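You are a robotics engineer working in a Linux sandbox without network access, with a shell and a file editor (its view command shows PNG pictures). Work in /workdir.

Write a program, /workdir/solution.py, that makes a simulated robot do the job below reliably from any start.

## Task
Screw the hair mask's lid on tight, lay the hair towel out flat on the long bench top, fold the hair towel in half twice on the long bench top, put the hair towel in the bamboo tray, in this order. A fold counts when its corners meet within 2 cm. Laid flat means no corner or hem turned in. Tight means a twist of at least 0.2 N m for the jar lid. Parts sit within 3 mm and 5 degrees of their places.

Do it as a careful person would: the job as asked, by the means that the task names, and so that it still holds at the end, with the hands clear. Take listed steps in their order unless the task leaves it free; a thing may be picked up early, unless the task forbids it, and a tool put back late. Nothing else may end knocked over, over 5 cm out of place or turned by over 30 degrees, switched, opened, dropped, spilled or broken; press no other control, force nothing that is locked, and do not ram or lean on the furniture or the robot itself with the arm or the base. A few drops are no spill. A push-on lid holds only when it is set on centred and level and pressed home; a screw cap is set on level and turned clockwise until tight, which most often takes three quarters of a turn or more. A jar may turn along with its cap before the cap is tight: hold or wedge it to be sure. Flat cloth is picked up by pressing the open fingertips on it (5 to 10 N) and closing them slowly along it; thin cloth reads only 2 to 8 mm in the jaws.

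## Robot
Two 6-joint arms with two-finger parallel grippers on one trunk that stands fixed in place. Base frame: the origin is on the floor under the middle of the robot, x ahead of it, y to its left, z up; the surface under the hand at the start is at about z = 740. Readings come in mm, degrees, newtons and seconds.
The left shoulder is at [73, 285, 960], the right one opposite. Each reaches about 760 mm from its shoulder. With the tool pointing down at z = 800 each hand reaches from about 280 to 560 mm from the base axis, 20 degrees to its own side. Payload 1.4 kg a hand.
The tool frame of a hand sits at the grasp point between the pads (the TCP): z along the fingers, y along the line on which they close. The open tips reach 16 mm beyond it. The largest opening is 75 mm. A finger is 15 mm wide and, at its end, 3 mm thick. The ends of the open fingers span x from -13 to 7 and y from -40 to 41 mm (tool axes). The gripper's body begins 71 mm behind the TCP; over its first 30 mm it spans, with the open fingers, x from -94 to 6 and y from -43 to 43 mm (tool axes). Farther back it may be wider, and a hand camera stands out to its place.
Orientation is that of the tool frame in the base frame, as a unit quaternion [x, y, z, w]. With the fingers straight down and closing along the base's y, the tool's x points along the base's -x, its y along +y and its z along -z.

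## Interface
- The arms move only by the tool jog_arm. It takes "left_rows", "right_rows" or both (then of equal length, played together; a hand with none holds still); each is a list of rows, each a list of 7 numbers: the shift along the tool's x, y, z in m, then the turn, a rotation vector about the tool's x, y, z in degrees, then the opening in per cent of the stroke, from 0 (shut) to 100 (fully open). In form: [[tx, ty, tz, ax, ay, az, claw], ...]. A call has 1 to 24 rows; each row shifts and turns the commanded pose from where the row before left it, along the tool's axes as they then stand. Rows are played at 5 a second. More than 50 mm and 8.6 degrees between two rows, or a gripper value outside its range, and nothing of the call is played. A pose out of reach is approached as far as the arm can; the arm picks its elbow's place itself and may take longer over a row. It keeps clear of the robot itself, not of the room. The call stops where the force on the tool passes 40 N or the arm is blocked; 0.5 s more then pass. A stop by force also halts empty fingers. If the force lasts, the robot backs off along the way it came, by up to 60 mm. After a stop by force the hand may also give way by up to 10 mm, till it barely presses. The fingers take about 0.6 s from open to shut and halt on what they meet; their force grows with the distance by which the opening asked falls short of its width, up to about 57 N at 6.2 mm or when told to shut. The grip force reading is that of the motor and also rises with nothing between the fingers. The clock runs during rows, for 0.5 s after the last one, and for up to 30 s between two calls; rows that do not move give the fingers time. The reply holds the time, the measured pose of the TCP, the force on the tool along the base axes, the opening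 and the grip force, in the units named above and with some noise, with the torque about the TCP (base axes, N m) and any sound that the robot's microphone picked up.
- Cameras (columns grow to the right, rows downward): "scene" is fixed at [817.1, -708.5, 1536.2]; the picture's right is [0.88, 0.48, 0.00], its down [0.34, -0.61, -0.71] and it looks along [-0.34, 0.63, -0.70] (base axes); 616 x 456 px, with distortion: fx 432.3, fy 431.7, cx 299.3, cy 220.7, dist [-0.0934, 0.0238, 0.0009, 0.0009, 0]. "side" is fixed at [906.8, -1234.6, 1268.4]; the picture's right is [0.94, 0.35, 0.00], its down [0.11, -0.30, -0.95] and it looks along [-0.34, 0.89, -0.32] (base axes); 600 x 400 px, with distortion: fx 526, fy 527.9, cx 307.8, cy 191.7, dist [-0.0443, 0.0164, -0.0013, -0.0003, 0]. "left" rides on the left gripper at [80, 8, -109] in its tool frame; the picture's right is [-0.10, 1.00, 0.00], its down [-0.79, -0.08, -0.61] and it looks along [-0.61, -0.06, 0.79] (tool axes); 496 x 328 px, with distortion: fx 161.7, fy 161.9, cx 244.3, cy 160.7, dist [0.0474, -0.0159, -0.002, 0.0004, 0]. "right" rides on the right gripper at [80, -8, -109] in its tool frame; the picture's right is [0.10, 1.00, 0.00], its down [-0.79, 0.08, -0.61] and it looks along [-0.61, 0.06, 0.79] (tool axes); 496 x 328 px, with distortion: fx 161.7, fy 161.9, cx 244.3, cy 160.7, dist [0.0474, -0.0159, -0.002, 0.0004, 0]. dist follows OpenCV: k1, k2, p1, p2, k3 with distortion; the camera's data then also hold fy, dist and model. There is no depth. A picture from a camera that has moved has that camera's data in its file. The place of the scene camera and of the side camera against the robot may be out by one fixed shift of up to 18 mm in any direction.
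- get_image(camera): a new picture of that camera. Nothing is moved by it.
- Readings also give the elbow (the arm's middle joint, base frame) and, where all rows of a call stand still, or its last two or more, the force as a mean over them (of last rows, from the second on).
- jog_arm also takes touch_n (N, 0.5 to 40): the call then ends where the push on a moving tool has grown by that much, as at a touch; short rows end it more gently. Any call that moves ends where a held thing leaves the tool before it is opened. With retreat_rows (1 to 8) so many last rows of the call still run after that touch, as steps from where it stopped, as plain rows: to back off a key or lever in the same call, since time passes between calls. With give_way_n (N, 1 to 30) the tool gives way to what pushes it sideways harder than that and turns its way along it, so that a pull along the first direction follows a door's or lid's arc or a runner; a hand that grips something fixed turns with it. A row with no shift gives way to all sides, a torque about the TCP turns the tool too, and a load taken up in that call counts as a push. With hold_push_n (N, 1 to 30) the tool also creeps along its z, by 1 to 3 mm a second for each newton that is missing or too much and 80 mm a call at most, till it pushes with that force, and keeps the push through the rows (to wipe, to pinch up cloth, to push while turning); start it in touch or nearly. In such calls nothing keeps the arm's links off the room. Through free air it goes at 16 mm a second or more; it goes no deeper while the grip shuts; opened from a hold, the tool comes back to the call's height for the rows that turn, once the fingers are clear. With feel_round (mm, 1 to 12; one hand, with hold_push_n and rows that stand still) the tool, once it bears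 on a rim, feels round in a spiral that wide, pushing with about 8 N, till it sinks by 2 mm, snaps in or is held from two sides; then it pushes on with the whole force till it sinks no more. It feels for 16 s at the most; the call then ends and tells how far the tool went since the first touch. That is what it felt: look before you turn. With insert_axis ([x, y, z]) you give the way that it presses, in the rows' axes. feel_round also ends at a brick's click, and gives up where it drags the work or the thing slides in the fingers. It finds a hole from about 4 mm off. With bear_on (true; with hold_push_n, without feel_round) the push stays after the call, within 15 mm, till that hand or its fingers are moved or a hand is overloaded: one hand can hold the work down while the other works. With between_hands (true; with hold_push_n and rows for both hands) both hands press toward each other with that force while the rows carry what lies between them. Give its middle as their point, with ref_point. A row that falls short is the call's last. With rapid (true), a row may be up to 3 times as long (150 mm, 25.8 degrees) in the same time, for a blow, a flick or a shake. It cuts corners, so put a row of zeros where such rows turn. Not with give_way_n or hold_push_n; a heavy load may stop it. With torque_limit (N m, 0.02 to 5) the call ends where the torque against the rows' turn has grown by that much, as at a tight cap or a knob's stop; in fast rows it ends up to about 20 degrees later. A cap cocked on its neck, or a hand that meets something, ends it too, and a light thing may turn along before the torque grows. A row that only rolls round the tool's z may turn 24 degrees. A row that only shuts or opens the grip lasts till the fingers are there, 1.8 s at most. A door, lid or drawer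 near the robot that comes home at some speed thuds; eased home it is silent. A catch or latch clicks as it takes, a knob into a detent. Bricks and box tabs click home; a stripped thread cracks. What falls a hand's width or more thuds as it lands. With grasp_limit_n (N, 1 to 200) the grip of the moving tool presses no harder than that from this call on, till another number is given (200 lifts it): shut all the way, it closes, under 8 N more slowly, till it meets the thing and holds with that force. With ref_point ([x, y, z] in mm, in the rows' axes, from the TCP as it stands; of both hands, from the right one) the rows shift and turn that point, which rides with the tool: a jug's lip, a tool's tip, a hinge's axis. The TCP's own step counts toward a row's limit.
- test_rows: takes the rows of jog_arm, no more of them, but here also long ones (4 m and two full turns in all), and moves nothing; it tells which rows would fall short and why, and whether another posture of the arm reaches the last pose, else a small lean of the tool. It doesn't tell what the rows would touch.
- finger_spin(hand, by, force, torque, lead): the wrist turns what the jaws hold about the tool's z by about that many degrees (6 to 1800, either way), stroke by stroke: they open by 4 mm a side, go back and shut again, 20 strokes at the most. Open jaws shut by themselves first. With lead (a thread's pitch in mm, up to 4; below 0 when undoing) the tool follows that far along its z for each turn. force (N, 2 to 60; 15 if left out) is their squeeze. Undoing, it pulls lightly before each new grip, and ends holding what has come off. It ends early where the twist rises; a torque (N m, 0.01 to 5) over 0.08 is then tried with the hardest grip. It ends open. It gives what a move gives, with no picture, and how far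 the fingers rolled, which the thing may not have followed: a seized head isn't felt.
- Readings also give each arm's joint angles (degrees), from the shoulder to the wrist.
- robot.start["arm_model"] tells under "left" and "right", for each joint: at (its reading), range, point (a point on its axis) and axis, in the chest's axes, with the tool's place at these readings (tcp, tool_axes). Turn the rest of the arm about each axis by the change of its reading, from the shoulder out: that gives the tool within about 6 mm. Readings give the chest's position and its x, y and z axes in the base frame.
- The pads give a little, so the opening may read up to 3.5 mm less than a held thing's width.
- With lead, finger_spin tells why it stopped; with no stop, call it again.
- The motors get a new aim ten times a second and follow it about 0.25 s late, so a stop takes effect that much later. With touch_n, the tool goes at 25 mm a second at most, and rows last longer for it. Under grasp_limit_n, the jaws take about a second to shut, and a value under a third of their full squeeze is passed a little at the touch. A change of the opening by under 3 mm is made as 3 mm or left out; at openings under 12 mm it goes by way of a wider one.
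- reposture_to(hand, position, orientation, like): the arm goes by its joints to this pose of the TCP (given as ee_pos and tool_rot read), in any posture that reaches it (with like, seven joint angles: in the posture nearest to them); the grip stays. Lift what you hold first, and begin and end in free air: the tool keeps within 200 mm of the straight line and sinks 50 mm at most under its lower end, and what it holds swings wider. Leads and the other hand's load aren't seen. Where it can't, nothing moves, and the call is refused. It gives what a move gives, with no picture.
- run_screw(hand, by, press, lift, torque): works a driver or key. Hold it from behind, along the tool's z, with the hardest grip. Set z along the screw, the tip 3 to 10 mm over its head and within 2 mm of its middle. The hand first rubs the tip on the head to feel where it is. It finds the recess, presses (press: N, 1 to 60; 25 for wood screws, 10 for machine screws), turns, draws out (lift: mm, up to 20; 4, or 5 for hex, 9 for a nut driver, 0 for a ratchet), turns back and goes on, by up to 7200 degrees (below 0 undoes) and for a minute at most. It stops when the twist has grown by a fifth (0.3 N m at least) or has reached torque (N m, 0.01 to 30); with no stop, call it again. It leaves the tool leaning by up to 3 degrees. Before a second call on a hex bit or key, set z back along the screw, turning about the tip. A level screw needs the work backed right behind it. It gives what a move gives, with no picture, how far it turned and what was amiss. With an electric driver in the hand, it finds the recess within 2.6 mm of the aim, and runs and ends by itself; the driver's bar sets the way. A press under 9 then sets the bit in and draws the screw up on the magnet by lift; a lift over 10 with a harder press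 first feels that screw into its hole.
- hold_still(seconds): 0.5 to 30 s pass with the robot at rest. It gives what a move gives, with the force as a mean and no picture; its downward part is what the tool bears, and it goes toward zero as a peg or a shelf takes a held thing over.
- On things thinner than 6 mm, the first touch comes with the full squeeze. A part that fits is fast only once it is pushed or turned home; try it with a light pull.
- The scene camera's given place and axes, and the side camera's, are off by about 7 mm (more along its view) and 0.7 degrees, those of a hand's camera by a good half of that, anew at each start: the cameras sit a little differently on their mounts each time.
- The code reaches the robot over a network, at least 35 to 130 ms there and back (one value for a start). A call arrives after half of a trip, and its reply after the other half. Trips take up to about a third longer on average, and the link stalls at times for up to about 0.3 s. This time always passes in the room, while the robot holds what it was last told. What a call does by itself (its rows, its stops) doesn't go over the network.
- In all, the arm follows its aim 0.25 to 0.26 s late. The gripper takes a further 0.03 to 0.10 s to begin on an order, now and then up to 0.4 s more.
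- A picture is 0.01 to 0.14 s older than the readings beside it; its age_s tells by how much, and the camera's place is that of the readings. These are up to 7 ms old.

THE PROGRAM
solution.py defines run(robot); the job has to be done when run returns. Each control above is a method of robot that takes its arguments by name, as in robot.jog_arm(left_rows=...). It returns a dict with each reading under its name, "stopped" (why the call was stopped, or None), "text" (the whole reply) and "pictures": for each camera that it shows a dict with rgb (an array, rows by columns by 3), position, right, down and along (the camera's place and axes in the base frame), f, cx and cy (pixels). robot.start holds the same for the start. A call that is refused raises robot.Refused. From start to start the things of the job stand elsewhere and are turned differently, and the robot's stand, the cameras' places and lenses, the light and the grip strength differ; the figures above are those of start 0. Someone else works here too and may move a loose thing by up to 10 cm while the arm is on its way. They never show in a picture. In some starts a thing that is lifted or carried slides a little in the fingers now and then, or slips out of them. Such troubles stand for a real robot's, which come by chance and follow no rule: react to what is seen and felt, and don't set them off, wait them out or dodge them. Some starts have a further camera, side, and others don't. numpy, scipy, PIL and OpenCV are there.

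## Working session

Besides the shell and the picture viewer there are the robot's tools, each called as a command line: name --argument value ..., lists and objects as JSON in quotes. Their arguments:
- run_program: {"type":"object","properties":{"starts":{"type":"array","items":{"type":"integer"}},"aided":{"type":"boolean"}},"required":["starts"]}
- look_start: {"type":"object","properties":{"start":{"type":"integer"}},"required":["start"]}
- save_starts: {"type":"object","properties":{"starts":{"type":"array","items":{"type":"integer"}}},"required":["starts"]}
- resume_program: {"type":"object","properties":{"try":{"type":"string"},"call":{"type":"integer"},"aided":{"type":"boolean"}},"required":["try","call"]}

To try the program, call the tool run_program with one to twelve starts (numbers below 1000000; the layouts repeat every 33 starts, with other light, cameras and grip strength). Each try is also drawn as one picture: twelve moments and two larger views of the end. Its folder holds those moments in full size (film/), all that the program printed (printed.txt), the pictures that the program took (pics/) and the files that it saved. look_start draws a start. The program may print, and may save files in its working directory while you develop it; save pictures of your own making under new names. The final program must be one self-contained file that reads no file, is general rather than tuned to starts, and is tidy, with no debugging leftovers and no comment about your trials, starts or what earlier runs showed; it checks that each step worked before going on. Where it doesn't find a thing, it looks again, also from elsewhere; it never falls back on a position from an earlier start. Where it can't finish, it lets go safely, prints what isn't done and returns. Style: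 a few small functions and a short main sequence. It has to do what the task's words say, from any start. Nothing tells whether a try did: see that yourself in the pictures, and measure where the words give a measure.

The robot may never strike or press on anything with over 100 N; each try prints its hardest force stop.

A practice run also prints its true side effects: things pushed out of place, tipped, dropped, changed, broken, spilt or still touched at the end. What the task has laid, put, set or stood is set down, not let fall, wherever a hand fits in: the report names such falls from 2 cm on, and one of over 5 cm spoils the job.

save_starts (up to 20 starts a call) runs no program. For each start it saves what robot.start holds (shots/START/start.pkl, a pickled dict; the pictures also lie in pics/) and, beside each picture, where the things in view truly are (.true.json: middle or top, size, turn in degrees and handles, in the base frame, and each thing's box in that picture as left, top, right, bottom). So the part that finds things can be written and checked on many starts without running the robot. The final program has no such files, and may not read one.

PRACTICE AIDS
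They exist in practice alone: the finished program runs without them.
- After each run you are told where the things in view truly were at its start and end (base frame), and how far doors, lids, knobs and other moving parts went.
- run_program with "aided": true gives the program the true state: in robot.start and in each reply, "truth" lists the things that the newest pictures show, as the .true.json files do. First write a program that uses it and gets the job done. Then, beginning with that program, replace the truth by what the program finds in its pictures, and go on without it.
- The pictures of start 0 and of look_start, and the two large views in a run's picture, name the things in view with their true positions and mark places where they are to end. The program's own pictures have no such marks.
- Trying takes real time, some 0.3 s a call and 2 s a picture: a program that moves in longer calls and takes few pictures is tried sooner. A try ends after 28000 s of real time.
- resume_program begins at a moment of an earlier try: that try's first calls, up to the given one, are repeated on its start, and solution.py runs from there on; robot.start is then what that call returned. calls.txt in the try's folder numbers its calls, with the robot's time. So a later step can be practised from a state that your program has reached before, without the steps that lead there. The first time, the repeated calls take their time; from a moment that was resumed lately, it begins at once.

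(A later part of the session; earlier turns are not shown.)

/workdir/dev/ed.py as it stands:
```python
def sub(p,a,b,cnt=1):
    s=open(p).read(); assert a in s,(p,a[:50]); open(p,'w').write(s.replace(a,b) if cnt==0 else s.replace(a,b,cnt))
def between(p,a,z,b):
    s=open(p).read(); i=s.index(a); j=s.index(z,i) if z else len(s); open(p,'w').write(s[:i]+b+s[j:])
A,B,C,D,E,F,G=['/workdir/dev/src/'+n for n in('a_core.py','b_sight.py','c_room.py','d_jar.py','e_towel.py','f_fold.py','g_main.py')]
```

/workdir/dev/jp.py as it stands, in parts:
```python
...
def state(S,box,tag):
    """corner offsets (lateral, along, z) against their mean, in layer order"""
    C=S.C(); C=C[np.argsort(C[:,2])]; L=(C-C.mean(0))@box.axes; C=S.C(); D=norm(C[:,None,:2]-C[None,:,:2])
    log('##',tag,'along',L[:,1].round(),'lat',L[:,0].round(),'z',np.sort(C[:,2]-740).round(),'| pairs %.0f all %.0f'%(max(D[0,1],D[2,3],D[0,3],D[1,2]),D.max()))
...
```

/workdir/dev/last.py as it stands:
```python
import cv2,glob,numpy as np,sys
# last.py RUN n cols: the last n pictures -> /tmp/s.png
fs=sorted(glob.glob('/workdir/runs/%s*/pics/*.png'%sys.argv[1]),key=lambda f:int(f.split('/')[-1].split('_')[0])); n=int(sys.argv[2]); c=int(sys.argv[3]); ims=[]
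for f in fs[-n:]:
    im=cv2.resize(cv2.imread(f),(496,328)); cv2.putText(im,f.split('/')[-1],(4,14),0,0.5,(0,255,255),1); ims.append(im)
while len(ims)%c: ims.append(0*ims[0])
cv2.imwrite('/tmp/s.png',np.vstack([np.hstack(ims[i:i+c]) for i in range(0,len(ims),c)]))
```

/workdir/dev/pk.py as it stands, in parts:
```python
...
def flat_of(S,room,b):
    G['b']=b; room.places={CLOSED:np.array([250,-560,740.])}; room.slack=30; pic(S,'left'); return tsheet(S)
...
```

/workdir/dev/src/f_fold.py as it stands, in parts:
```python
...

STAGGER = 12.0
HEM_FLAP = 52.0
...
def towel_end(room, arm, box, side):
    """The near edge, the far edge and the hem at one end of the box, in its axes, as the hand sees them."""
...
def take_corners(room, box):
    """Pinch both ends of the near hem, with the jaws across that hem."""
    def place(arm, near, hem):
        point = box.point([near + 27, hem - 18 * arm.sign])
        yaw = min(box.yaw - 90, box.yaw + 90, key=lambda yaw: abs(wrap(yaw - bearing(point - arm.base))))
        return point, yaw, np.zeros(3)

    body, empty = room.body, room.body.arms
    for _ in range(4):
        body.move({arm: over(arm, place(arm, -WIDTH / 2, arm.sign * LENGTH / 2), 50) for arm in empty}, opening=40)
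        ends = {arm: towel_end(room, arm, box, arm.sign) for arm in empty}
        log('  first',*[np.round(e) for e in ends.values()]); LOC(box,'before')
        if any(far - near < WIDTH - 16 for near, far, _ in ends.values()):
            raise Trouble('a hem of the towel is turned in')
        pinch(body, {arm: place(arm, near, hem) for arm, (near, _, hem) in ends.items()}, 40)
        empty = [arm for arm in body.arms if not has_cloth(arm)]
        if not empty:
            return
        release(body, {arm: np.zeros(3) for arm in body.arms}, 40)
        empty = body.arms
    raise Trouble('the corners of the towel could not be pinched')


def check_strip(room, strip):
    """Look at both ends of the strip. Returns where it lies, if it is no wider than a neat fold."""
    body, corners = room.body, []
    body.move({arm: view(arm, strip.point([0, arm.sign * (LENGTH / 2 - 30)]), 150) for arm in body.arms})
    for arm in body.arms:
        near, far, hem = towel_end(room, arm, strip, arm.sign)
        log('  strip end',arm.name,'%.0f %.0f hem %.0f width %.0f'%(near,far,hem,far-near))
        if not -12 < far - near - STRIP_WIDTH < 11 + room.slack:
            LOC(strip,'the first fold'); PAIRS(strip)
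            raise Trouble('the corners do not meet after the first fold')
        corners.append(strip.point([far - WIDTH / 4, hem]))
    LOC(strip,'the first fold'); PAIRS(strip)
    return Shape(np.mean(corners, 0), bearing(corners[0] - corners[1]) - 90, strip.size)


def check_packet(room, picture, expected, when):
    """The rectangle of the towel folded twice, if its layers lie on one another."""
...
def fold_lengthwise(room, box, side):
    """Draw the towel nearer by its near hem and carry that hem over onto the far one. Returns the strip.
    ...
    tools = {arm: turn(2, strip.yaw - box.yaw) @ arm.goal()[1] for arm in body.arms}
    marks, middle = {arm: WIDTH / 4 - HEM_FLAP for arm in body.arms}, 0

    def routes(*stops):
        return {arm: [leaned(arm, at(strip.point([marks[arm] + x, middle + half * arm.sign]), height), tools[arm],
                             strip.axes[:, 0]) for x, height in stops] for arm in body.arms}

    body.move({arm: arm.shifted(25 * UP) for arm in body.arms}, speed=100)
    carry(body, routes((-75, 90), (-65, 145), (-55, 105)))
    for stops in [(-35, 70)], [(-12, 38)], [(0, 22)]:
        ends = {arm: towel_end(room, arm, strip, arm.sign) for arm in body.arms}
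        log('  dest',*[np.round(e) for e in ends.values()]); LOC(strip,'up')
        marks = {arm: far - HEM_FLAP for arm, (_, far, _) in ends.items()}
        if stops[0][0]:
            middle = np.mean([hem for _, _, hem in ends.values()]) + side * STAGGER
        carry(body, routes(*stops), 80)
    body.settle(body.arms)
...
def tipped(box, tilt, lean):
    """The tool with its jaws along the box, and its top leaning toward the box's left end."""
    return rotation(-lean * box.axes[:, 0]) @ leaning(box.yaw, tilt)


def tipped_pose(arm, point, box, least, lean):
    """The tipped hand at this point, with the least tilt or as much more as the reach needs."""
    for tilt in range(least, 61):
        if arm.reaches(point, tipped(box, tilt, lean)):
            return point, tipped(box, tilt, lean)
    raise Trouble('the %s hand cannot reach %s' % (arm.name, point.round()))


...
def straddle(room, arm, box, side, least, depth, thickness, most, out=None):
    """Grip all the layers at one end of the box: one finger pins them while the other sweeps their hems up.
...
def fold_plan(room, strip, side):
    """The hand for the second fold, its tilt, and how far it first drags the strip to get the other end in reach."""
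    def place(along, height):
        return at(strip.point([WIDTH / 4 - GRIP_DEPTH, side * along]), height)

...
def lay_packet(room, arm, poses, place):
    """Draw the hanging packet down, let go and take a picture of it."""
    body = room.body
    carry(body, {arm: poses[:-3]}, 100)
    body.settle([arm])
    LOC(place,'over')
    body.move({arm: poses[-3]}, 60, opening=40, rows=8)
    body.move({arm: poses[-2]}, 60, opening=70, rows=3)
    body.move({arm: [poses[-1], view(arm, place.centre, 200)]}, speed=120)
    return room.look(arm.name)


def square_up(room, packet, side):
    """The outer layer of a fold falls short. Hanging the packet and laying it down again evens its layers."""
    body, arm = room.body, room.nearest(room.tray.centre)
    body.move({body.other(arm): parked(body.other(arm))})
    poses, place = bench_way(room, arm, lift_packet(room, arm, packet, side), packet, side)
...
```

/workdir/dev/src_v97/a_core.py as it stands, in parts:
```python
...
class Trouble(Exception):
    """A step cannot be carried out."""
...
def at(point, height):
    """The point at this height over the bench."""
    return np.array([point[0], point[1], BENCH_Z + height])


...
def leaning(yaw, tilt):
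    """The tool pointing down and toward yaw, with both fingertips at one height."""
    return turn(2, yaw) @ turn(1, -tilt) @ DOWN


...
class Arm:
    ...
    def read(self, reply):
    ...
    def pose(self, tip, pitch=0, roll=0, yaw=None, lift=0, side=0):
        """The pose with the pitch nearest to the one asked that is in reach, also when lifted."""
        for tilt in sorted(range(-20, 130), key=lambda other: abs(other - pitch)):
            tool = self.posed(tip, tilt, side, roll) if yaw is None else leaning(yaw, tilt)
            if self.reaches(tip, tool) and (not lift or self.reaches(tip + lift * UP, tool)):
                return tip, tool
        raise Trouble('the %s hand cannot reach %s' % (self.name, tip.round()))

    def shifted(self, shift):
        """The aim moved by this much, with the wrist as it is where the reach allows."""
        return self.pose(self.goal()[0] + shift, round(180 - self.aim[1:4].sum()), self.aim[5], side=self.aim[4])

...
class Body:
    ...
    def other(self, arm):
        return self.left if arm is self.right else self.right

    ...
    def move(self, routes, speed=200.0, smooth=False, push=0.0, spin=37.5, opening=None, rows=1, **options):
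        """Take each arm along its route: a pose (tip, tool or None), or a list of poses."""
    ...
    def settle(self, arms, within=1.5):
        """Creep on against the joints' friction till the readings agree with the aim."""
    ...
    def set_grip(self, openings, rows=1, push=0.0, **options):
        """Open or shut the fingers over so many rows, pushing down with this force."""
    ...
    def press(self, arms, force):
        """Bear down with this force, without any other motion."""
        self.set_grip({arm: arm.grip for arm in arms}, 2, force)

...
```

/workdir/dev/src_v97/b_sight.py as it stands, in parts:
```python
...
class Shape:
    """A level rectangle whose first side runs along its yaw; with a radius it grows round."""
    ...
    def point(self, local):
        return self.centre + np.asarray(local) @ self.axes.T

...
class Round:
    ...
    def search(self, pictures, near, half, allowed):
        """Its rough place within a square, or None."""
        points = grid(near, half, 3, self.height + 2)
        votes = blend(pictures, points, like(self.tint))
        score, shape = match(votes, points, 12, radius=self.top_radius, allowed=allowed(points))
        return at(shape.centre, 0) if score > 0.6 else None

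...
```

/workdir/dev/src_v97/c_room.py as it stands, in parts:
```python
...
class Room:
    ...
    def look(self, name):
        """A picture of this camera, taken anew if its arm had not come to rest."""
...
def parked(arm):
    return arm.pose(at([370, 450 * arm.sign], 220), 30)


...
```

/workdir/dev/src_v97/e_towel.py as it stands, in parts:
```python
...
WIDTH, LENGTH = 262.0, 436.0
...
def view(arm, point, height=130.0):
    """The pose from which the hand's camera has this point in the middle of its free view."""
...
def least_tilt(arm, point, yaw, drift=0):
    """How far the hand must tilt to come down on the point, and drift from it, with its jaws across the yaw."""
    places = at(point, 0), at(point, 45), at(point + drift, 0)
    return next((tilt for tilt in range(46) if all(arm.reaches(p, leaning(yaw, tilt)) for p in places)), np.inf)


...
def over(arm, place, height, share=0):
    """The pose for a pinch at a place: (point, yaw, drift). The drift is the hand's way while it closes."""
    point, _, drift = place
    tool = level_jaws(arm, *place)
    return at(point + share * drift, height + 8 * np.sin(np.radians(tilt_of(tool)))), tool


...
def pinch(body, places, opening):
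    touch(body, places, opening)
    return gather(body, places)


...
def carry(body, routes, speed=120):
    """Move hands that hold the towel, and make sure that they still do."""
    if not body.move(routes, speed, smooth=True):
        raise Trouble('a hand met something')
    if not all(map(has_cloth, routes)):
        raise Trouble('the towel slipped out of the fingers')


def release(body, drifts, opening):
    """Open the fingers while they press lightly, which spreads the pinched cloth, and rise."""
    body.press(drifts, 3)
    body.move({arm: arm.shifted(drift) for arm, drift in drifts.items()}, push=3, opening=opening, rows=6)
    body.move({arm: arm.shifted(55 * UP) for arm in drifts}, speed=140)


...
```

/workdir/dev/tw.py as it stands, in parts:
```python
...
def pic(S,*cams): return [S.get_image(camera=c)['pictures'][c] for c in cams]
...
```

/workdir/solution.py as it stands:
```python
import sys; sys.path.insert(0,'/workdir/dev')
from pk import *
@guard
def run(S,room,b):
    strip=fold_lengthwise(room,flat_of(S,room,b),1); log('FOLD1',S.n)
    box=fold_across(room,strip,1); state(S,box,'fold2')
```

```bash
cd /workdir; for d in runs/0[4-8]*; do [ -f $d/calls.txt ] && echo -n "${d#runs/} $(stat -c %y $d/solution.py | cut -c12-16)-$(stat -c %y $d/calls.txt | cut -c12-16) $(wc -l < $d/calls.txt) | "; done | fold -w 220; echo
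```

```text
040_start13 01:27-00:00 139 | 041_start13 01:32-00:00 144 | 042_start13 01:37-00:00 177 | 043_start13 01:42-00:00 174 | 044_start13 01:48-00:00 181 | 045_start13 02:01-00:00 236 | 045_start15 02:01-00:00 393 | 045_start1
6 02:01-00:00 577 | 045_start23 02:01-00:00 444 | 045_start24 02:01-00:00 257 | 045_start28 02:01-00:00 326 | 045_start32 02:01-00:00 459 | 045_start5 02:01-00:00 188 | 045_start9 02:01-00:00 353 | 046_start13 02:56-00:0
0 147 | 047_start13 03:09-00:00 170 | 048_start13 03:21-00:00 172 | 049_start13 03:33-00:00 121 | 050_start13 03:42-00:00 107 | 051_start13 03:44-00:00 163 | 052_start13 03:52-00:00 189 | 053_start13 03:58-00:00 190 | 05
4_start13 04:02-00:00 169 | 055_start13 04:04-00:00 156 | 056_start13 04:06-00:00 155 | 057_start13 04:10-00:00 170 | 058_start13 04:13-00:00 170 | 059_start13 04:17-00:00 200 | 060_start13 04:21-00:00 203 | 061_start13 
04:24-00:00 202 | 062_start13 04:25-00:00 191 | 063_start40 04:31-00:00 584 | 063_start41 04:31-00:00 948 | 063_start42 04:31-00:00 1430 | 063_start44 04:31-00:00 386 | 063_start45 04:31-00:00 262 | 063_start47 04:31-00:
00 571 | 064_start13 05:57-00:00 177 | 065_start13 05:57-00:00 187 | 066_start13 05:59-00:00 227 | 067_start13 06:02-00:00 221 | 068_start13 06:16-00:00 221 | 069_start13 06:22-00:00 221 | 070_start13 06:31-00:00 240 | 0
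71_start13 06:39-00:00 246 | 072_start13 06:48-00:00 247 | 074_start42 07:03-00:00 31 | 075_start42 07:04-00:00 265 | 076_start44 07:19-00:00 430 | 077_start47 07:44-00:00 391 | 078_start48 08:09-00:00 387 | 078_start50 
08:09-00:00 307 | 078_start52 08:09-00:00 412 | 078_start54 08:09-00:00 371 | 080_start13 08:38-00:00 223 | 081_start47 08:59-00:00 362 | 082_start48 09:03-00:00 372 | 083_start48 09:23-00:00 407 | 084_start13 09:29-00:0
0 161 | 085_start13 09:30-00:00 163 | 086_start48 09:34-00:00 384 | 087_start48 09:42-00:00 348 | 088_start48 09:45-00:00 393 | 089_start13 09:51-00:00 184 | 
```

```bash
cd /workdir; cat > /tmp/z.py <<'E'
import cv2,numpy as np,sys
ims=[]
for f,(x,y,w,h) in (('runs/102_start13/pics/142_right.png',(180,20,200,130)),('runs/102_start13/pics/145_right.png',(210,40,200,130)),('runs/102_start13/pics/141_left.png',(110,45,200,130)),('runs/102_start13/pics/171_right.png',(160,0,200,130))):
    im=cv2.imread(f)[y:y+h,x:x+w].astype(float); im=np.clip((im-20)*2.0,0,255).astype(np.uint8); ims.append(cv2.resize(im,(800,520),interpolation=cv2.INTER_CUBIC))
cv2.imwrite('/tmp/s.png',np.vstack([np.hstack(ims[:2]),np.hstack(ims[2:])]))
E
python /tmp/z.py; ls runs/102_start13/film
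```

```text
00_130s.png
01_131s.png
02_139s.png
03_139s.png
04_150s.png
05_159s.png
06_171s.png
07_181s.png
08_195s.png
09_195s.png
10_205s.png
11_214s.png
```

View /tmp/s.png

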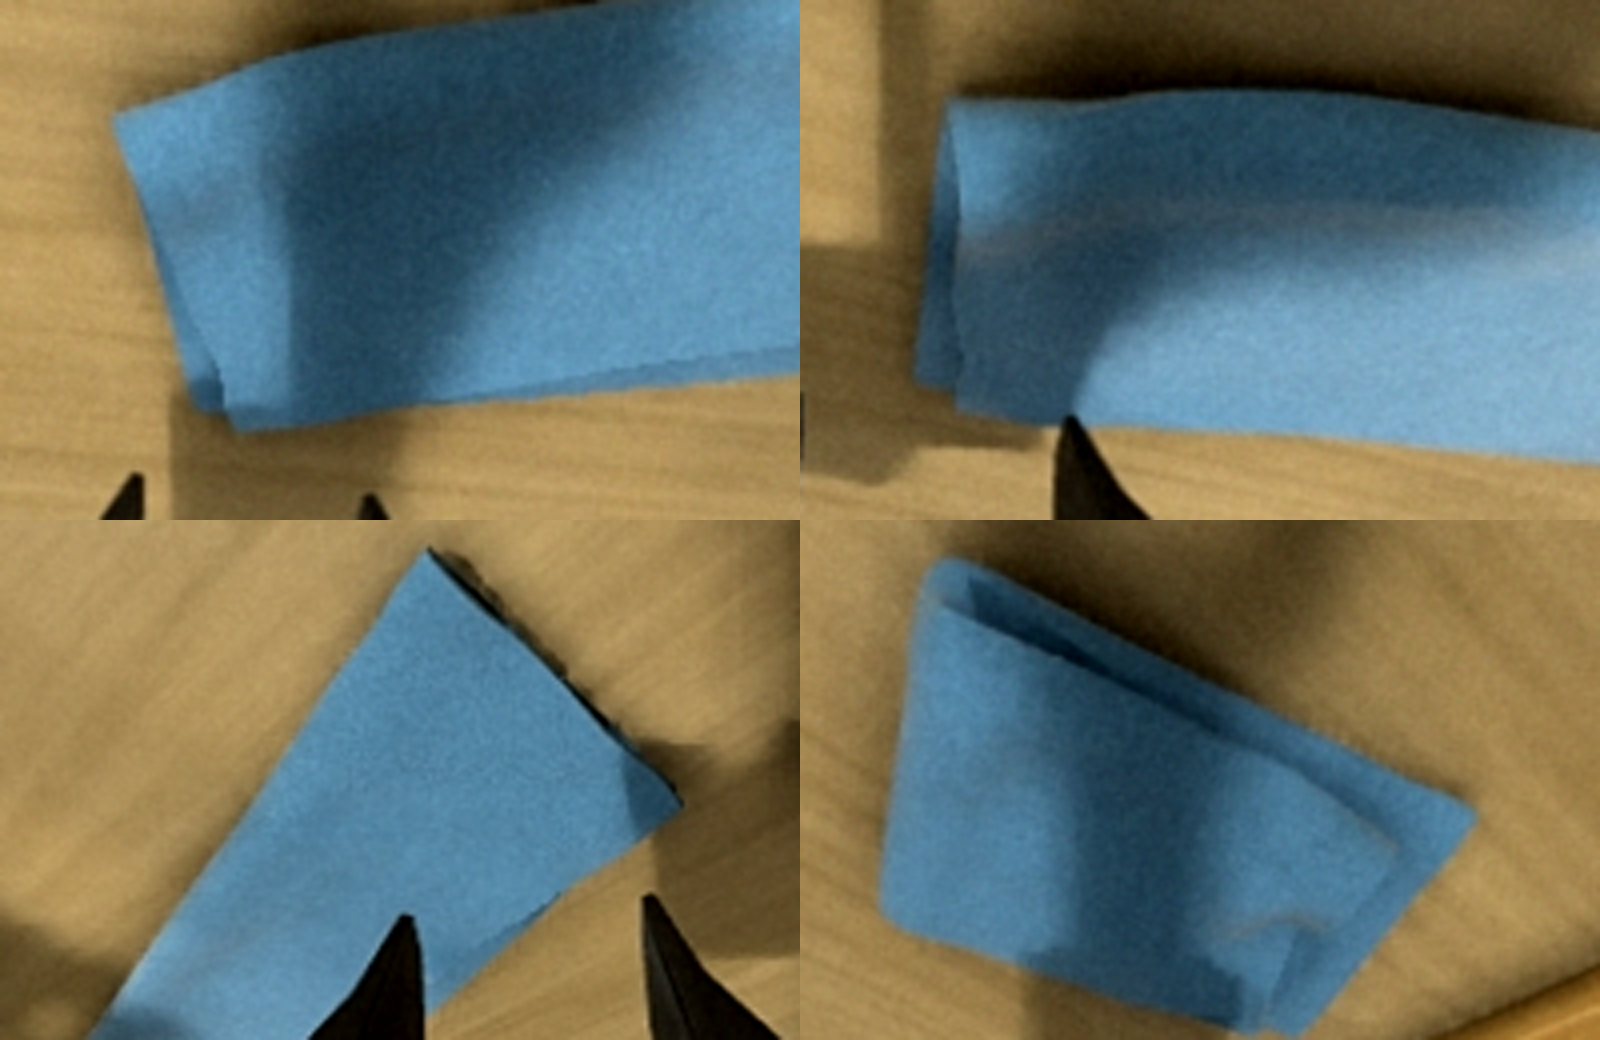

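```bash
cd /workdir; cat > /tmp/f2.py <<'E'
import glob,re,numpy as np
for f in sorted(glob.glob('runs/0[6-9]*/log.txt')+glob.glob('runs/1*/log.txt')):
    L=open(f).read().split('\n'); plan=''; st=''; dn=''
    for i,l in enumerate(L):
        P=lambda l:np.array([[int(v) for v in m] for m in re.findall(r'\((-?\d+),(-?\d+),(-?\d+)\)',l)])
        if l.strip().startswith('down'): dn=P(l)
        if l.strip().startswith('straddled'): st=P(l); 
        if l.strip().startswith('plan'): plan=l.split()[1:]; d0=dn; s0=st
        if l.strip().startswith('after the second fold') and plan:
            C=P(l); o=np.argsort(C[:,2]); k=np.argsort(d0[:,1]); car=sorted(k[:2],key=lambda i:d0[i,2]); fix=sorted(k[2:],key=lambda i:d0[i,2])
            o=[fix[0],fix[1],car[1],car[0]]
            print(f[5:16],plan[0][0],'t',plan[2],'pre fix %3d car %3d'%(d0[fix[1],1]-d0[fix[0],1],d0[car[1],1]-d0[car[0],1]),'lat',d0[fix[1],0]-d0[fix[0],0],d0[car[1],0]-d0[car[0],0],'| zs',s0[car[1],2],s0[car[0],2],'| along',C[o,1]-C[o[0],1],'lat',C[o,0]-C[o[0],0],'z',C[o,2]); plan=''
E
python /tmp/f2.py
```

```text
063_start40 r t 7 pre fix  -5 car  -1 lat 8 -2 | zs 15 10 | along [  0  -4   2 -21] lat [0 7 6 4] z [ 3  7 17 27]
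063_start40 r t 5 pre fix  -3 car   0 lat 3 3 | zs 25 10 | along [ 0 -2  6 -8] lat [0 3 6 5] z [ 3  7 15 21]
063_start41 r t 1 pre fix  -7 car   1 lat 3 -21 | zs 14 7 | along [ 0 -6  9 -8] lat [  0   2 -12   9] z [ 3  8 17 28]
063_start41 r t 0 pre fix  -2 car   3 lat -12 -29 | zs 27 17 | along [  0  -8   0 -26] lat [  0  -9 -36 -15] z [ 3 11 14 22]
063_start42 r t 9 pre fix  16 car  14 lat -6 37 | zs 16 7 | along [ 0 16 22  9] lat [  0  -5   3 -28] z [ 3  4 17 27]
063_start42 r t 7 pre fix  -3 car   3 lat 4 -25 | zs 24 15 | along [ 0 -2 27 10] lat [ 0  4 16 42] z [3 7 5 3]
063_start42 r t 7 pre fix -12 car  -9 lat 11 5 | zs 18 6 | along [  0 -13   4 -36] lat [  0  10   8 -11] z [ 3  8 15 45]
063_start42 r t 8 pre fix   2 car   0 lat -2 5 | zs 17 8 | along [ 0  2 24 14] lat [ 0 -1  4 -7] z [ 3  9  7 21]
063_start44 r t 6 pre fix   9 car  10 lat 1 4 | zs 38 4 | along [ 0  9 14  9] lat [ 0  1 -8 -9] z [ 3  8 13 20]
063_start47 r t 5 pre fix  -3 car  -1 lat 4 11 | zs 32 4 | along [ 0 -2  7 -8] lat [ 0  3  0 -7] z [ 3  8 14 22]
063_start47 r t 5 pre fix  -4 car  -2 lat 4 2 | zs 15 4 | along [  0  -3   4 -24] lat [0 5 1 0] z [ 3 11 19 25]
078_start48 r t 2 pre fix  -1 car   0 lat 2 7 | zs 43 18 | along [  0  -3  -1 -30] lat [  0   3  -3 -13] z [ 3  9 15 23]
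078_start52 r t 6 pre fix   1 car   1 lat 3 8 | zs 16 7 | along [ 0  2  9 -7] lat [0 2 6 0] z [ 3  8 16 25]
078_start54 r t 4 pre fix  -3 car  -2 lat 2 7 | zs 17 6 | along [  0  -2  -2 -23] lat [  0   2   0 -11] z [ 3  8 17 23]
080_start13 r t 19 pre fix  -4 car  -2 lat 7 -5 | zs 19 13 | along [  0  -6 -40 -42] lat [0 6 0 6] z [ 3  7 14 38]
089_start13 r t 12 pre fix  -4 car  -4 lat 6 -6 | zs 23 10 | along [  0  -8  -5 -35] lat [ 0  7  2 -2] z [ 3  7 15 25]
098_start13 r t 16 pre fix   3 car   5 lat 4 -2 | zs 33 22 | along [  0   2  -2 -22] lat [0 4 4 9] z [ 3  8 16 23]
102_start13 r t 30 pre fix  -2 car  18 lat 4 10 | zs 35 9 | along [  0   0 -24 -30] lat [ 0  2  7 -8] z [ 3 11 15 28]
```

```bash
cd /workdir; for d in runs/08[0-9]* runs/09* runs/10*; do [ -f $d/log.txt ] && { echo "== $d: $(grep -v -E '^(import|from|@guard|def run)' $d/solution.py | tr -s ' \n' ' ' | cut -c1-230)"; grep '^##' $d/log.txt | cut -c1-130; }; done
```

```text
== runs/080_start13:  G['b']=b; room.places={CLOSED:np.array([250,-560,740.])}; room.slack=30 pic(S,'left'); strip=check_strip(room,strip_box(S)) box=fold_across(room,strip,1); state(S,box,'fold') b.move({b.right:parked(b.right)}) try: put_in_tray(roo
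## beyond along [-11.  25. -16.   1.] lat [-8.  1. -1.  7.] z [ 3.  3.  5. 14.] | pairs 42 all 42
## fold along [ 22.  16. -18. -20.] lat [-3.  3. -3.  3.] z [ 3.  7. 14. 38.] | pairs 42 all 42
## tray along [ 16.  14.  -9. -22.] lat [-8.  1.  3.  4.] z [ 8. 10. 19. 39.] | pairs 40 all 40
== runs/081_start47:  a,box=packet(S,room,b) for i in range(2): box=even(room,a,box,1,pull=10); state(S,box,'even %d'%i) 
## start along [ 1. -1.  8. -7.] lat [ 1.  4.  1. -6.] z [ 3.  8. 14. 22.] | pairs 16 all 16
## even 0 along [-11.  -1.   6.   6.] lat [-2.  5.  2. -5.] z [ 3.  4.  5. 32.] | pairs 17 all 17
## even 1 along [-28.  10.   5.  13.] lat [-4.  3.  3. -2.] z [ 3.  3.  5. 33.] | pairs 41 all 41
== runs/082_start48:  a,box=packet(S,room,b) for i in range(2): box=even(room,a,box,1,pull=10); state(S,box,'even %d'%i) 
## start along [  8.   6.   8. -22.] lat [ 3.  6.  0. -9.] z [ 3.  9. 15. 23.] | pairs 33 all 33
## even 0 along [-7.  5. 11. -9.] lat [ 1.  5.  2. -8.] z [ 3.  4.  7. 37.] | pairs 22 all 22
## even 1 along [-23.   8.  13.   2.] lat [-1.  5.  2. -6.] z [ 3.  9. 10. 45.] | pairs 32 all 36
== runs/083_start48:  a,box=packet(S,room,b) for i in range(2): box=hang(room,a,box,95); state(S,box,'even %d'%i) tray(S,room,box) 
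## start along [  8.   6.   8. -22.] lat [ 3.  6.  0. -9.] z [ 3.  9. 15. 23.] | pairs 33 all 33
## even 0 along [  5.   6.   7. -18.] lat [  2.   4.   4. -10.] z [ 3.  8. 14. 22.] | pairs 28 all 28
## even 1 along [ 0. -2.  8. -6.] lat [ 2.  2.  5. -9.] z [ 3.  8. 11. 35.] | pairs 20 all 20
## tray along [-7.  6. 10. -9.] lat [  5.   3.   3. -10.] z [ 8. 10. 15. 26.] | pairs 23 all 23
== runs/084_start13:  box=midfold(S,room,strip_of(S,room,b)); state(S,box,'midfold') 
## midfold along [-12.  31. -19.  -0.] lat [-12.  11. -12.  13.] z [ 3.  6.  8. 13.] | pairs 49 all 55
== runs/085_start13:  box=midfold(S,room,strip_of(S,room,b)); state(S,box,'midfold') 
## midfold along [ -5.  16. -12.   0.] lat [-14.  -5.   2.  17.] z [ 3.  3. 10. 15.] | pairs 27 all 31
== runs/086_start48:  a,box=packet(S,room,b); dv.FEED=40 for i in range(2): box=hang(room,a,box,88); state(S,box,'even %d'%i) 
## start along [  8.   6.   8. -22.] lat [ 3.  6.  0. -9.] z [ 3.  9. 15. 23.] | pairs 33 all 33
## even 0 along [  6.   7.   5. -18.] lat [-1.  5.  5. -9.] z [ 3.  8. 14. 22.] | pairs 27 all 29
## even 1 along [-0.  3.  6. -9.] lat [-3.  7.  6. -9.] z [ 3.  8. 13. 37.] | pairs 21 all 21
== runs/087_start48: def cam_pose(a,target,off,yaw,tilts=range(0,60,3)): """camera at target+off""" for t in tilts: tool=leaning(yaw,t); tip=target+off-tool@(np.array([83,8,-125.])) if a.reaches(tip,tool) and tip[2]>775: return tip,tool return None a,
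## start along [  8.   6.   8. -22.] lat [ 3.  6.  0. -9.] z [ 3.  9. 15. 23.] | pairs 33 all 33
== runs/088_start48:  a,box=packet(S,room,b) for i in range(2): box=shear(room,a,box,80,30,tag='lean+30 #%d'%i) 
## start along [  8.   6.   8. -22.] lat [ 3.  6.  0. -9.] z [ 3.  9. 15. 23.] | pairs 33 all 33
## lean+30 #0 along [-21.   6.  13.   1.] lat [-14.  12.   9.  -7.] z [ 2.  4.  8. 38.] | pairs 38 all 41
## lean+30 #1 along [ 11. -38.  16.  10.] lat [ 10. -14.   8.  -4.] z [ 3.  3.  6. 35.] | pairs 54 all 58
== runs/089_start13:  strip=strip_of(S,room,b) slide(room,b.left,strip,1,14) strip=check_strip(room,strip) box=fold_across(room,strip,1); state(S,box,'fold2') 
## fold2 along [ 12.   4.   7. -24.] lat [-2.  5.  0. -3.] z [ 3.  7. 15. 25.] | pairs 36 all 36
== runs/090_start48:  a,box=packet(S,room,b) for i in range(2): box=even2(room,a,box,85,-25,tag='back-25 #%d'%i) 
## start along [  8.   6.   8. -22.] lat [ 3.  6.  0. -9.] z [ 3.  9. 15. 23.] | pairs 33 all 33
## back-25 #0 along [  9.   4.   9. -22.] lat [-0.  5.  3. -7.] z [ 3.  7. 11. 20.] | pairs 33 all 33
## back-25 #1 along [  2. -11.   8.   1.] lat [ 6. -1.  3. -8.] z [ 3.  3.  4. 28.] | pairs 15 all 19
== runs/091_start13:  strip=strip_of(S,room,b) fold2(room,strip,lean0=30,lean1=50) 
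## fold2 along [ 17.  10.  -2. -25.] lat [-9. -2. -1. 12.] z [ 3.  7. 15. 21.] | pairs 48 all 48
== runs/092_start47:  a,box=packet(S,room,b); shots(room,a,box,'start') for i in range(5): box=hang(room,a,box,88); state(S,box,'even %d'%i); log(' box',box.centre,box.size,'%.0f'%box.yaw); shots(room,a,box,'even %d'%i) 
## start along [ 1. -1.  8. -7.] lat [ 1.  4.  1. -6.] z [ 3.  8. 14. 22.] | pairs 16 all 16
## even 0 along [-15.  -3.  10.   8.] lat [-1.  3.  3. -5.] z [ 3.  3.  3. 29.] | pairs 24 all 25
## even 1 along [-22.   6.   1.  15.] lat [-1.  4.  3. -6.] z [ 3.  3.  8. 31.] | pairs 38 all 38
## even 2 along [-23.  -1.   6.  17.] lat [-4.  2.  4. -2.] z [ 3.  3.  3. 26.] | pairs 40 all 40
## even 3 along [-28.   1.   8.  20.] lat [-5.  3.  4. -2.] z [ 3.  3.  3. 26.] | pairs 48 all 48
## even 4 along [-31.   2.   9.  20.] lat [-3.  3.  3. -2.] z [ 3.  3.  3. 25.] | pairs 51 all 51
== runs/093_start48:  a,box=packet(S,room,b); shots(room,a,box,'start') nudge(room,a,box,22,tag='22'); shots(room,a,box,'nudge 22') nudge(room,a,box,34,tag='34'); shots(room,a,box,'nudge 34'); b.wait(10); pic(S,'left'); state(S,box,'later') 
## start along [  8.   6.   8. -22.] lat [ 3.  6.  0. -9.] z [ 3.  9. 15. 23.] | pairs 33 all 33
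## 22 along [  7.   6.   7. -20.] lat [ 0.  4.  0. -5.] z [ 3. 10. 16. 22.] | pairs 28 all 28
## 34 along [  7.   4.   8. -19.] lat [-0.  3.  0. -3.] z [ 3. 10. 16. 22.] | pairs 27 all 27
## later along [  7.   4.   8. -19.] lat [-0.  3.  0. -3.] z [ 3. 10. 16. 22.] | pairs 27 all 27
== runs/094_start13:  strip=strip_of(S,room,b) fold2(room,strip,lean0=30,lean1=45,gd=24,flap=38) 
## fold2 along [ 17.   8.   2. -28.] lat [-10.  -1.   1.  10.] z [ 3.  6. 13. 24.] | pairs 50 all 50
== runs/095_start13:  strip=strip_of(S,room,b) shift_top(room,strip) strip=check_strip(room,strip) 
== runs/096_start13:  strip=strip_of(S,room,b) shift_top(room,strip,by=18,jaws=44,inx=20,iny=36,lift=55,back=6) strip=check_strip(room,strip) 
== runs/097_start13:  midfold2(S,room,strip_of(S,room,b)) 
== runs/098_start13:  G['b']=b; room.places={CLOSED:np.array([250,-560,740.])}; room.slack=30; pic(S,'left') strip=fold_lengthwise(room,tsheet(S),1); log('FOLD1',S.n) box=fold_across(room,strip,1); state(S,box,'fold2') 
## fold2 along [  5.   8.   3. -16.] lat [-4. -0. -0.  5.] z [ 3.  8. 16. 23.] | pairs 23 all 24
== runs/099_start13:  box=flat_of(S,room,b); askew=-40; dv.INSET=24 strip=strip_place(room,box); box=draw_nearer(room,box,askew) b.move({a:over(a,(box.point([0,a.sign*(LENGTH/2-24)]),jaws_lengthwise(a,box,askew)[1],0),40) for a in b.arms},opening=40) 
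== runs/100_start13:  box=flat_of(S,room,b); askew=0; dv.INSET=13 b.move({a:over(a,(box.point([0,a.sign*(LENGTH/2-13)]),jaws_lengthwise(a,box,askew)[1],0),40) for a in b.arms},opening=40) LOC(box,'before') for a in b.arms: pinch_middle(room,a,box,aske
== runs/101_start13:  box=flat_of(S,room,b) strip=fold_over(room,box); log('FOLD1',S.n) 
== runs/102_start13:  strip=fold_lengthwise(room,flat_of(S,room,b),1); log('FOLD1',S.n) box=fold_across(room,strip,1); state(S,box,'fold2') 
## fold2 along [ 13.  14. -10. -17.] lat [-0.  2.  7. -8.] z [ 3. 11. 15. 28.] | pairs 31 all 32
```

```bash
cd /workdir; cat > dev/_e.py <<'E'
from ed import *
sub(F,"STAGGER = 12.0","STAGGER = 9.0")
sub(F,"routes((-75, 90), (-65, 145), (-55, 105))","routes((-90, 95), (-90, 160), (-60, 110))")
between(F,"    body, empty = room.body, room.body.arms\n","def check_strip",'''    body = room.body
    for _ in range(4):
        body.move({arm: over(arm, place(arm, -WIDTH / 2, arm.sign * LENGTH / 2), 50) for arm in body.arms}, opening=40)
        ends = {arm: towel_end(room, arm, box, arm.sign) for arm in body.arms}
        log('  first',*[np.round(e) for e in ends.values()]); LOC(box,'before')
        if any(far - near < WIDTH - 16 for near, far, _ in ends.values()):
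            raise Trouble('a hem of the towel is turned in')
        if pinch(body, {arm: place(arm, near, hem) for arm, (near, _, hem) in ends.items()}, 40):
            return
        release(body, {arm: np.zeros(3) for arm in body.arms}, 40)
    raise Trouble('the corners of the towel could not be pinched')


''')
E
cd dev; python _e.py; cat ed.py; cat >> pk.py <<'E'
def fold2p(room,strip,side=1,jaws=44,edge=18,gd=48,flap=68,lean1=20,low=26,opening=56,tag='fold2p',push=7):
    body,along=room.body,side*strip.axes[:,1]; dv.GRIP_DEPTH=gd; S=G['S']
    arm,tilt,drag=fold_plan(room,strip,side); arm.grip=jaws
    body.move({body.other(arm):parked(body.other(arm))})
    end=strip.point([strip.size[0]/2-gd,-side*LENGTH/2])
    body.move({arm:arm.pose(at(end+10*along-35*strip.axes[:,0],75),tilt,yaw=strip.yaw)})
    near,far,hem=towel_end(room,arm,strip,-side); log('  end %.0f %.0f hem %.0f'%(near,far,hem))
    p=strip.point([far-gd,hem+side*(edge+jaws/2)])
    tilt=max(tilt,least_tilt(arm,p,strip.yaw)); tool=leaning(strip.yaw,tilt); H=lambda h:(at(p,h+8*np.sin(np.radians(tilt))),tool)
    body.move({arm:[H(45),H(22)]},speed=130); body.settle([arm],2.0); body.move({arm:H(6)},speed=25); body.press([arm],push); LOC(strip,'down')
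    body.move({arm:H(5)},push=push,opening=0,rows=8); body.press([arm],push); LOC(strip,'straddled'); pic(S,arm.name)
    inside=far-(arm.tip-strip.centre)@strip.axes[:,0]
    log('  plan',arm.name,'tilt',tilt,'drag',drag,'inside %.0f'%inside,'gap',arm.gap)
    strip=Shape(strip.centre-drag*along,strip.yaw,strip.size)
    def route(goal,*stops): return {arm:[tipped_pose(arm,at(goal-short*along,h),strip,tilt,side*l) for short,h,l in stops]}
    run_=LENGTH-flap-edge-jaws/2
    goal=arm.goal()[0]+(run_-drag)*along
    carry(body,route(goal,(run_-drag,30,0),(run_,50,0),(run_-35,100,0),(175,145,5),(125,130,10)))
    for stops in [(65,90,lean1)],[(18,48,lean1),(0,low,lean1)]:
        near,far,hem=towel_end(room,arm,strip,side); log('  dest %.0f %.0f hem %.0f'%(near,far,hem)); LOC(strip,'up')
        goal=strip.point([far-inside+3,hem-side*flap]); carry(body,route(goal,*stops),90)
    body.settle([arm]); LOC(strip,'over'); pic(S,arm.name)
    body.set_grip({arm:opening},4); LOC(strip,'open'); pic(S,arm.name)
    body.move(route(goal,(-14,low+8,lean1),(-38,low+24,lean1),(-52,low+55,lean1)),speed=80)
    expected=Shape(strip.point([far-WIDTH/4,hem-side*LENGTH/4]),strip.yaw,(WIDTH/2,LENGTH/2))
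    body.move({arm:view(arm,expected.centre,200)})
    box=check_packet(room,room.look(arm.name),expected,'after the second fold'); state(S,box,tag); return box
E
cat > ../solution.py <<'E'
import sys; sys.path.insert(0,'/workdir/dev')
from pk import *
@guard
def run(S,room,b):
    strip=fold_lengthwise(room,flat_of(S,room,b),1); log('FOLD1',S.n)
    box=fold2p(room,strip,1)
E
```

```text
def sub(p,a,b,cnt=1):
    s=open(p).read(); assert a in s,(p,a[:50]); open(p,'w').write(s.replace(a,b) if cnt==0 else s.replace(a,b,cnt))
def between(p,a,z,b):
    s=open(p).read(); i=s.index(a); j=s.index(z,i) if z else len(s); open(p,'w').write(s[:i]+b+s[j:])
A,B,C,D,E,F,G=['/workdir/dev/src/'+n for n in('a_core.py','b_sight.py','c_room.py','d_jar.py','e_towel.py','f_fold.py','g_main.py')]
```

resume_program --try "runs/051_start13" --call 82 --aided true

```text
start 13: the program ran to its end; ended at 206 s after 61 calls; force stops 0; side effects: none; picture: runs/103_start13/film.png
truly, at the start (base frame, mm): hair mask jar middle [363.0, -487.0, 768.0], turned 156.0 degrees; jar lid middle [368.0, -353.0, 753.0], turned -7.0 degrees; hair towel middle [632.0, -355.0, 760.0], its own corners [[559.0, -262.0, 743.0], [686.0, -261.0, 743.0], [757.0, -326.0, 752.0], [597.0, -461.0, 750.0]], 28% lying open; long bench top top [635.0, 135.0, 740.0], turned -90.0 degrees; towel basket top [472.0, 290.0, 745.0], turned -104.0 degrees; jar board middle [343.0, -277.0, 744.0], turned -111.0 degrees; bamboo tray middle [472.0, 290.0, 755.0], turned -104.0 degrees
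truly, at the end (base frame, mm): hair mask jar middle [363.0, -487.0, 768.0], turned 156.0 degrees; jar lid middle [368.0, -354.0, 753.0], turned -7.0 degrees; hair towel middle [503.0, -58.0, 753.0], its own corners [[528.0, 90.0, 752.0], [522.0, 91.0, 743.0], [613.0, -124.0, 743.0], [541.0, 9.0, 764.0]], 32% lying open; long bench top top [635.0, 135.0, 740.0], turned -90.0 degrees; towel basket top [472.0, 290.0, 745.0], turned -104.0 degrees; bamboo tray middle [472.0, 290.0, 755.0], turned -104.0 degrees; jar board middle [343.0, -277.0, 744.0], turned -111.0 degrees
```

```bash
cd /workdir; grep -v sway runs/103*/log.txt | cut -c1-200; python dev/last.py 103 9 3
```

```text
  first [-142.  122.  209.] [-129.  134. -218.]
    before [8] (-131,219,3) (131,214,3) (126,-216,8) (-126,-217,3) top 11.0 tips [-103.  200.   50.   41.] [-104. -201.   58.   41.]
pinch [('left', 5.2, 0), ('right', 8.6, 0)]
    pinched [14] (-108,217,2) (118,214,3) (110,-222,3) (-122,-210,3) top 17.0 tips [-113.  191.    0.    5.] [-104. -200.    4.    9.]
  dest [-60.  71. 208.] [ -67.   64. -223.]
    up [18] (-42,220,105) (81,207,3) (62,-223,3) (-62,-205,101) top 125.0 tips [-45. 198. 107.   5.] [ -50. -195.  116.    8.]
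  dest [-61.  71. 208.] [ -64.   64. -223.]
    up [21] (-10,220,68) (81,207,3) (62,-223,3) (-33,-204,59) top 85.0 tips [-13. 198.  70.   5.] [ -24. -193.   76.    8.]
  dest [-61.  71. 209.] [ -63.   64. -222.]
    up [24] (15,219,38) (81,207,3) (62,-223,3) (-11,-204,26) top 53.0 tips [ 11. 198.  39.   5.] [  -3. -193.   44.    8.]
    over [29] (26,219,25) (80,208,3) (61,-225,3) (-6,-203,14) top 38.0 tips [ 21. 196.  26.   5.] [  11. -194.   20.    8.]
  strip end left -61 76 hem 201 width 136
  strip end right -62 76 hem -226 width 138
    the first fold [34] (83,205,12) (78,206,3) (59,-227,3) (69,-213,13) top 24.0 tips [  6. 183. 146.  50.] [   1. -187.  153.   50.]
    PAIRS 01 5 23 17 | 03 418 12 434 | all 434 open 0.51
FOLD1 34
  end -69 70 hem -215
    down [42] (73,218,12) (68,219,3) (44,-213,3) (53,-200,16) top 24.0 tips [  16. -174.    9.   44.]
   STOP 43 stopped in row 7 (right hand): the held thing left the tool; the commanded pose 
    straddled [45] (75,212,12) (69,215,3) (46,-216,3) (51,-195,9) top 25.0 tips [  17. -175.    8.    4.]
  plan right tilt 22 drag 0 inside 53 gap 3.9
  dest -59 78 hem 222
    up [48] (74,212,12) (69,215,3) (101,-39,3) (53,8,117) top 138.0 tips [ 19.  30. 126.   4.]
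  dest -59 80 hem 222
    up [50] (74,212,12) (69,215,3) (107,-38,3) (61,67,77) top 94.0 tips [26. 91. 84.  4.]
    over [55] (72,223,12) (67,224,3) (102,-5,3) (65,130,22) top 43.0 tips [ 30. 153.  23.   4.]
    open [57] (73,225,12) (67,226,3) (103,-4,3) (66,137,21) top 47.0 tips [ 30. 153.  25.  56.]
CHECK after the second fold [178.7 289.9] dent 46 at [  8.5 -18.4] -1.2
    after the second fold [61] (58,111,12) (52,114,3) (88,-117,3) (51,29,24) top 45.0 tips [-38. -16. 190.  56.]
    PAIRS 01 6 23 151 | 03 82 12 233 | all 233 open 0.32
ERROR File "solution.py", line 6, in run File "/workdir/dev/pk.py", line 232, in fold2p File "/workdir/dev/src/f_fold.py", line 91, in check_packet dv.Trouble: the corners do not meet after the second
```

```bash
cd /workdir; cat > /tmp/f3.py <<'E'
import glob,re,numpy as np
P=lambda l:np.array([[int(v) for v in m] for m in re.findall(r'\((-?\d+),(-?\d+),(-?\d+)\)',l)])
T=lambda l:[np.array(m.split(),float) for m in re.findall(r'\[([-\d\. ]{12,})\]',l.split('tips')[1])]
for f in sorted(glob.glob('runs/0[6-9]*/log.txt')+glob.glob('runs/102*/log.txt')):
    L=open(f).read().split('\n'); plan=''; D={}
    for i,l in enumerate(L):
        w=l.split()
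        if not w: continue
        if not plan and w[0] in('end','down','straddled'): D[w[0]]=l
        if plan and w[0] in('dest','over'): D[w[0]]=l
        if w[0]=='plan': plan=w[1:]
        if w[0]=='TROUBLE': plan=''
        if l.strip().startswith('after the second fold') and plan:
            C=P(l); d0=P(D['down']); s0=P(D['straddled']); ov=P(D['over']); k=np.argsort(d0[:,1]); car=sorted(k[:2],key=lambda i:d0[i,2]); fix=sorted(k[2:],key=lambda i:d0[i,2])
            o=[fix[0],fix[1],car[1],car[0]]; hem=float(D['end'].split()[-1]); hem2=float(D['dest'].split()[-1])
            td=T(D['down'])[-1]; ts=T(D['straddled'])[-1]; to=T(D['over'])[-1]
            e0=hem-(d0[car,1].min()-3); e1=hem2-(ov[fix,1].max()+3)
            print(f[5:16],'t%2s'%plan[2],'cam %3d %3d'%(e0,e1),'| pin %3d tip %3d gap %d'%(td[1]+td[3]/2-hem,ts[1]-hem,ts[3]),'z %2d %2d'%(td[2],ts[2]),'fixshift %3d'%(s0[fix[0],1]-d0[fix[0],1]),'| L3,L4 rel tip',s0[o[2:],1]-int(ts[1]-e0),s0[o[2:],2],'| over tip %3d z%d gap %d'%(to[1]-hem2,to[2],to[3]),ov[o[2:],1]-int(to[1]-e1),ov[o[2:],2],'| L3,L4',C[o[2:],1]-C[o[0],1],'len',re.search(r'\[(.*?)\]',L[i-1]).group(1).split()[1]); plan=''
E
python /tmp/f3.py; grep -v sway runs/089*/log.txt | sed -n 4,10p | cut -c1-170
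```

```text
063_start40 t 7 cam   1  -6 | pin  42 tip  31 gap 5 z  3  6 fixshift  -7 | L3,L4 rel tip [ -9 -26] [15 10] | over tip -34 z23 gap 4 [ -4 -32] [37 45] | L3,L4 [  2 -21] len 236.4
063_start40 t 5 cam   1  -3 | pin  43 tip  33 gap 9 z  2  4 fixshift  -6 | L3,L4 rel tip [-22 -24] [25 10] | over tip -34 z21 gap 7 [-17 -31] [37 29] | L3,L4 [ 6 -8] len 236.
063_start41 t 1 cam   5  -3 | pin  42 tip  33 gap 8 z  2  7 fixshift  -8 | L3,L4 rel tip [-10 -18] [14  7] | over tip -34 z22 gap 7 [-14 -22] [32 31] | L3,L4 [ 9 -8] len 234.1
063_start41 t 0 cam   5 -10 | pin  40 tip  31 gap 5 z  1  4 fixshift  -7 | L3,L4 rel tip [ -3 -12] [27 17] | over tip -34 z20 gap 4 [ -8 -16] [40 38] | L3,L4 [  0 -26] len 244.2
063_start42 t 9 cam  19  -1 | pin  41 tip  32 gap 7 z  7  9 fixshift  -9 | L3,L4 rel tip [-2 16] [16  7] | over tip -36 z24 gap 6 [-16  -6] [36 15] | L3,L4 [22  9] len 255.4
063_start42 t 7 cam   7   2 | pin  42 tip  35 gap 8 z  7 13 fixshift  -8 | L3,L4 rel tip [ -1 -15] [24 15] | over tip -28 z34 gap 7 [ -2 -18] [39 35] | L3,L4 [27 10] len 315.3
063_start42 t 7 cam   6  -4 | pin  44 tip  31 gap 6 z  6  8 fixshift -12 | L3,L4 rel tip [-20 -22] [18  6] | over tip -35 z25 gap 4 [-15 -30] [25 37] | L3,L4 [  4 -36] len 252.2
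063_start42 t 8 cam   5   0 | pin  43 tip  31 gap 8 z  6  8 fixshift -10 | L3,L4 rel tip [-27 -23] [17  8] | over tip -35 z30 gap 7 [-21 -24] [41 34] | L3,L4 [24 14] len 285.2
063_start44 t 6 cam   5   3 | pin  40 tip  31 gap 7 z  2  5 fixshift  -9 | L3,L4 rel tip [ -7 -18] [38  4] | over tip -33 z23 gap 6 [  8 -21] [54 30] | L3,L4 [14  9] len 235.1
063_start47 t 5 cam   0  -5 | pin  43 tip  33 gap 9 z  2  4 fixshift -11 | L3,L4 rel tip [-18 -20] [32  4] | over tip -34 z26 gap 7 [  5 -22] [55 34] | L3,L4 [ 7 -8] len 235.2
063_start47 t 5 cam   0  -6 | pin  43 tip  31 gap 7 z  3  5 fixshift -11 | L3,L4 rel tip [-21 -23] [15  4] | over tip -34 z22 gap 5 [-16 -26] [32 32] | L3,L4 [  4 -24] len 238.
078_start48 t 2 cam   0  -3 | pin  41 tip  33 gap 8 z  5  7 fixshift -11 | L3,L4 rel tip [-10  -8] [43 18] | over tip -44 z22 gap 7 [9 0] [57 34] | L3,L4 [ -1 -30] len 241.3
078_start52 t 6 cam   0   5 | pin  41 tip  33 gap 8 z -1  4 fixshift  -7 | L3,L4 rel tip [-18  -8] [16  7] | over tip -45 z16 gap 7 [-13  -9] [33 20] | L3,L4 [ 9 -7] len 231.7
078_start54 t 4 cam   5  -3 | pin  42 tip  33 gap 5 z  4  7 fixshift -13 | L3,L4 rel tip [ -9 -13] [17  6] | over tip -44 z22 gap 5 [ -8 -20] [34 25] | L3,L4 [ -2 -23] len 230.9
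080_start13 t19 cam   1  -9 | pin  43 tip  29 gap 6 z  6  8 fixshift -10 | L3,L4 rel tip [-19 -16] [19 13] | over tip -44 z22 gap 7 [  0 -13] [17 44] | L3,L4 [-40 -42] len 232.9
089_start13 t12 cam   2  -4 | pin  41 tip  34 gap 4 z  5  7 fixshift -18 | L3,L4 rel tip [-14 -26] [23 10] | over tip -43 z22 gap 4 [ -2 -25] [43 44] | L3,L4 [ -5 -35] len 236.
098_start13 t16 cam   4   2 | pin  41 tip  32 gap 6 z  6  8 fixshift  -8 | L3,L4 rel tip [ -1 -11] [33 22] | over tip -43 z26 gap 4 [ 13 -11] [45 47] | L3,L4 [ -2 -22] len 230.5
102_start13 t30 cam   4  -1 | pin  42 tip  26 gap 6 z  8 10 fixshift -13 | L3,L4 rel tip [-11 -13] [35  9] | over tip -45 z21 gap 4 [  5 -10] [40 29] | L3,L4 [-24 -30] len 238.1
    PAIRS 01 9 23 6 | 03 433 12 432 | all 436 open 0.51
  ends -68 66 219
    pressed [16] (66,222,3) (72,217,9) (59,-214,13) (64,-211,5) top 24.0 tips [ 42. 190.   3.   0.] [   9. -185.  147.   22.]
    slid [18] (67,229,3) (72,223,9) (59,-213,14) (65,-210,5) top 23.0 tips [ 43. 199.   5.   0.] [   9. -185.  147.   22.]
    left [19] (66,228,3) (72,223,6) (59,-213,14) (65,-209,5) top 23.0 tips [ 42. 204.  65.   0.] [   9. -185.  147.   22.]
  strip end left -70 65 hem 222 width 135
  strip end right -64 67 hem -216 width 131
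```

```bash
cd /workdir; cat >> dev/pk.py <<'E'
def griptest(room,strip,arm,side,tilt,depth,thick=5,most=15):
    b=room.body; S=G['S']; o=side*strip.axes[:,1]; L=dv.LOC; dv.LOC=lambda *a:None
    def ends_(tag):
        C=S.C(); k=[i for i in range(4) if (C[i]-strip.centre)@o>0]; return tag+' '+' '.join('(%d,%d,%d)'%((C[i]-arm.tip)@strip.axes[:,0],(C[i]-arm.tip)@o,C[i,2]-arm.tip[2]) for i in k)
    pic(S,arm.name); before=ends_('before')
    try: straddle(room,arm,strip,side,tilt,depth,thick,most)
    finally: dv.LOC=L
    g0=arm.gap; s=ends_('shut'); p,t=arm.goal()
    b.move({arm:[(p+25*UP,t),(p+110*UP-45*o,t)]},120,smooth=True); pic(S,arm.name); g1=arm.gap; u=ends_('up')
    b.move({arm:[(p+25*UP+3*o,t),(p+5*UP+3*o,t)]},120,smooth=True)
    b.move({arm:(p+3*UP+(depth/2+3)*o,tipped(strip,tilt,side*6))},push=2,opening=depth+8,rows=6); b.move({arm:arm.shifted(70*UP)},speed=140); pic(S,arm.name)
    log('##',arm.name,'depth',depth,'tilt',tilt,'gap',g0,g1,before,s,u,ends_('after'))
E
cat > solution.py <<'E'
import sys; sys.path.insert(0,'/workdir/dev')
from pk import *
@guard
def run(S,room,b):
    dv.STAGGER=6
    strip=fold_lengthwise(room,flat_of(S,room,b),1); log('FOLD1',S.n)
    for d in 56,56,48:
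        griptest(room,strip,b.right,-1,14,d)
        griptest(room,strip,b.left,1,6,d)
E
```

```text
(no output)
```

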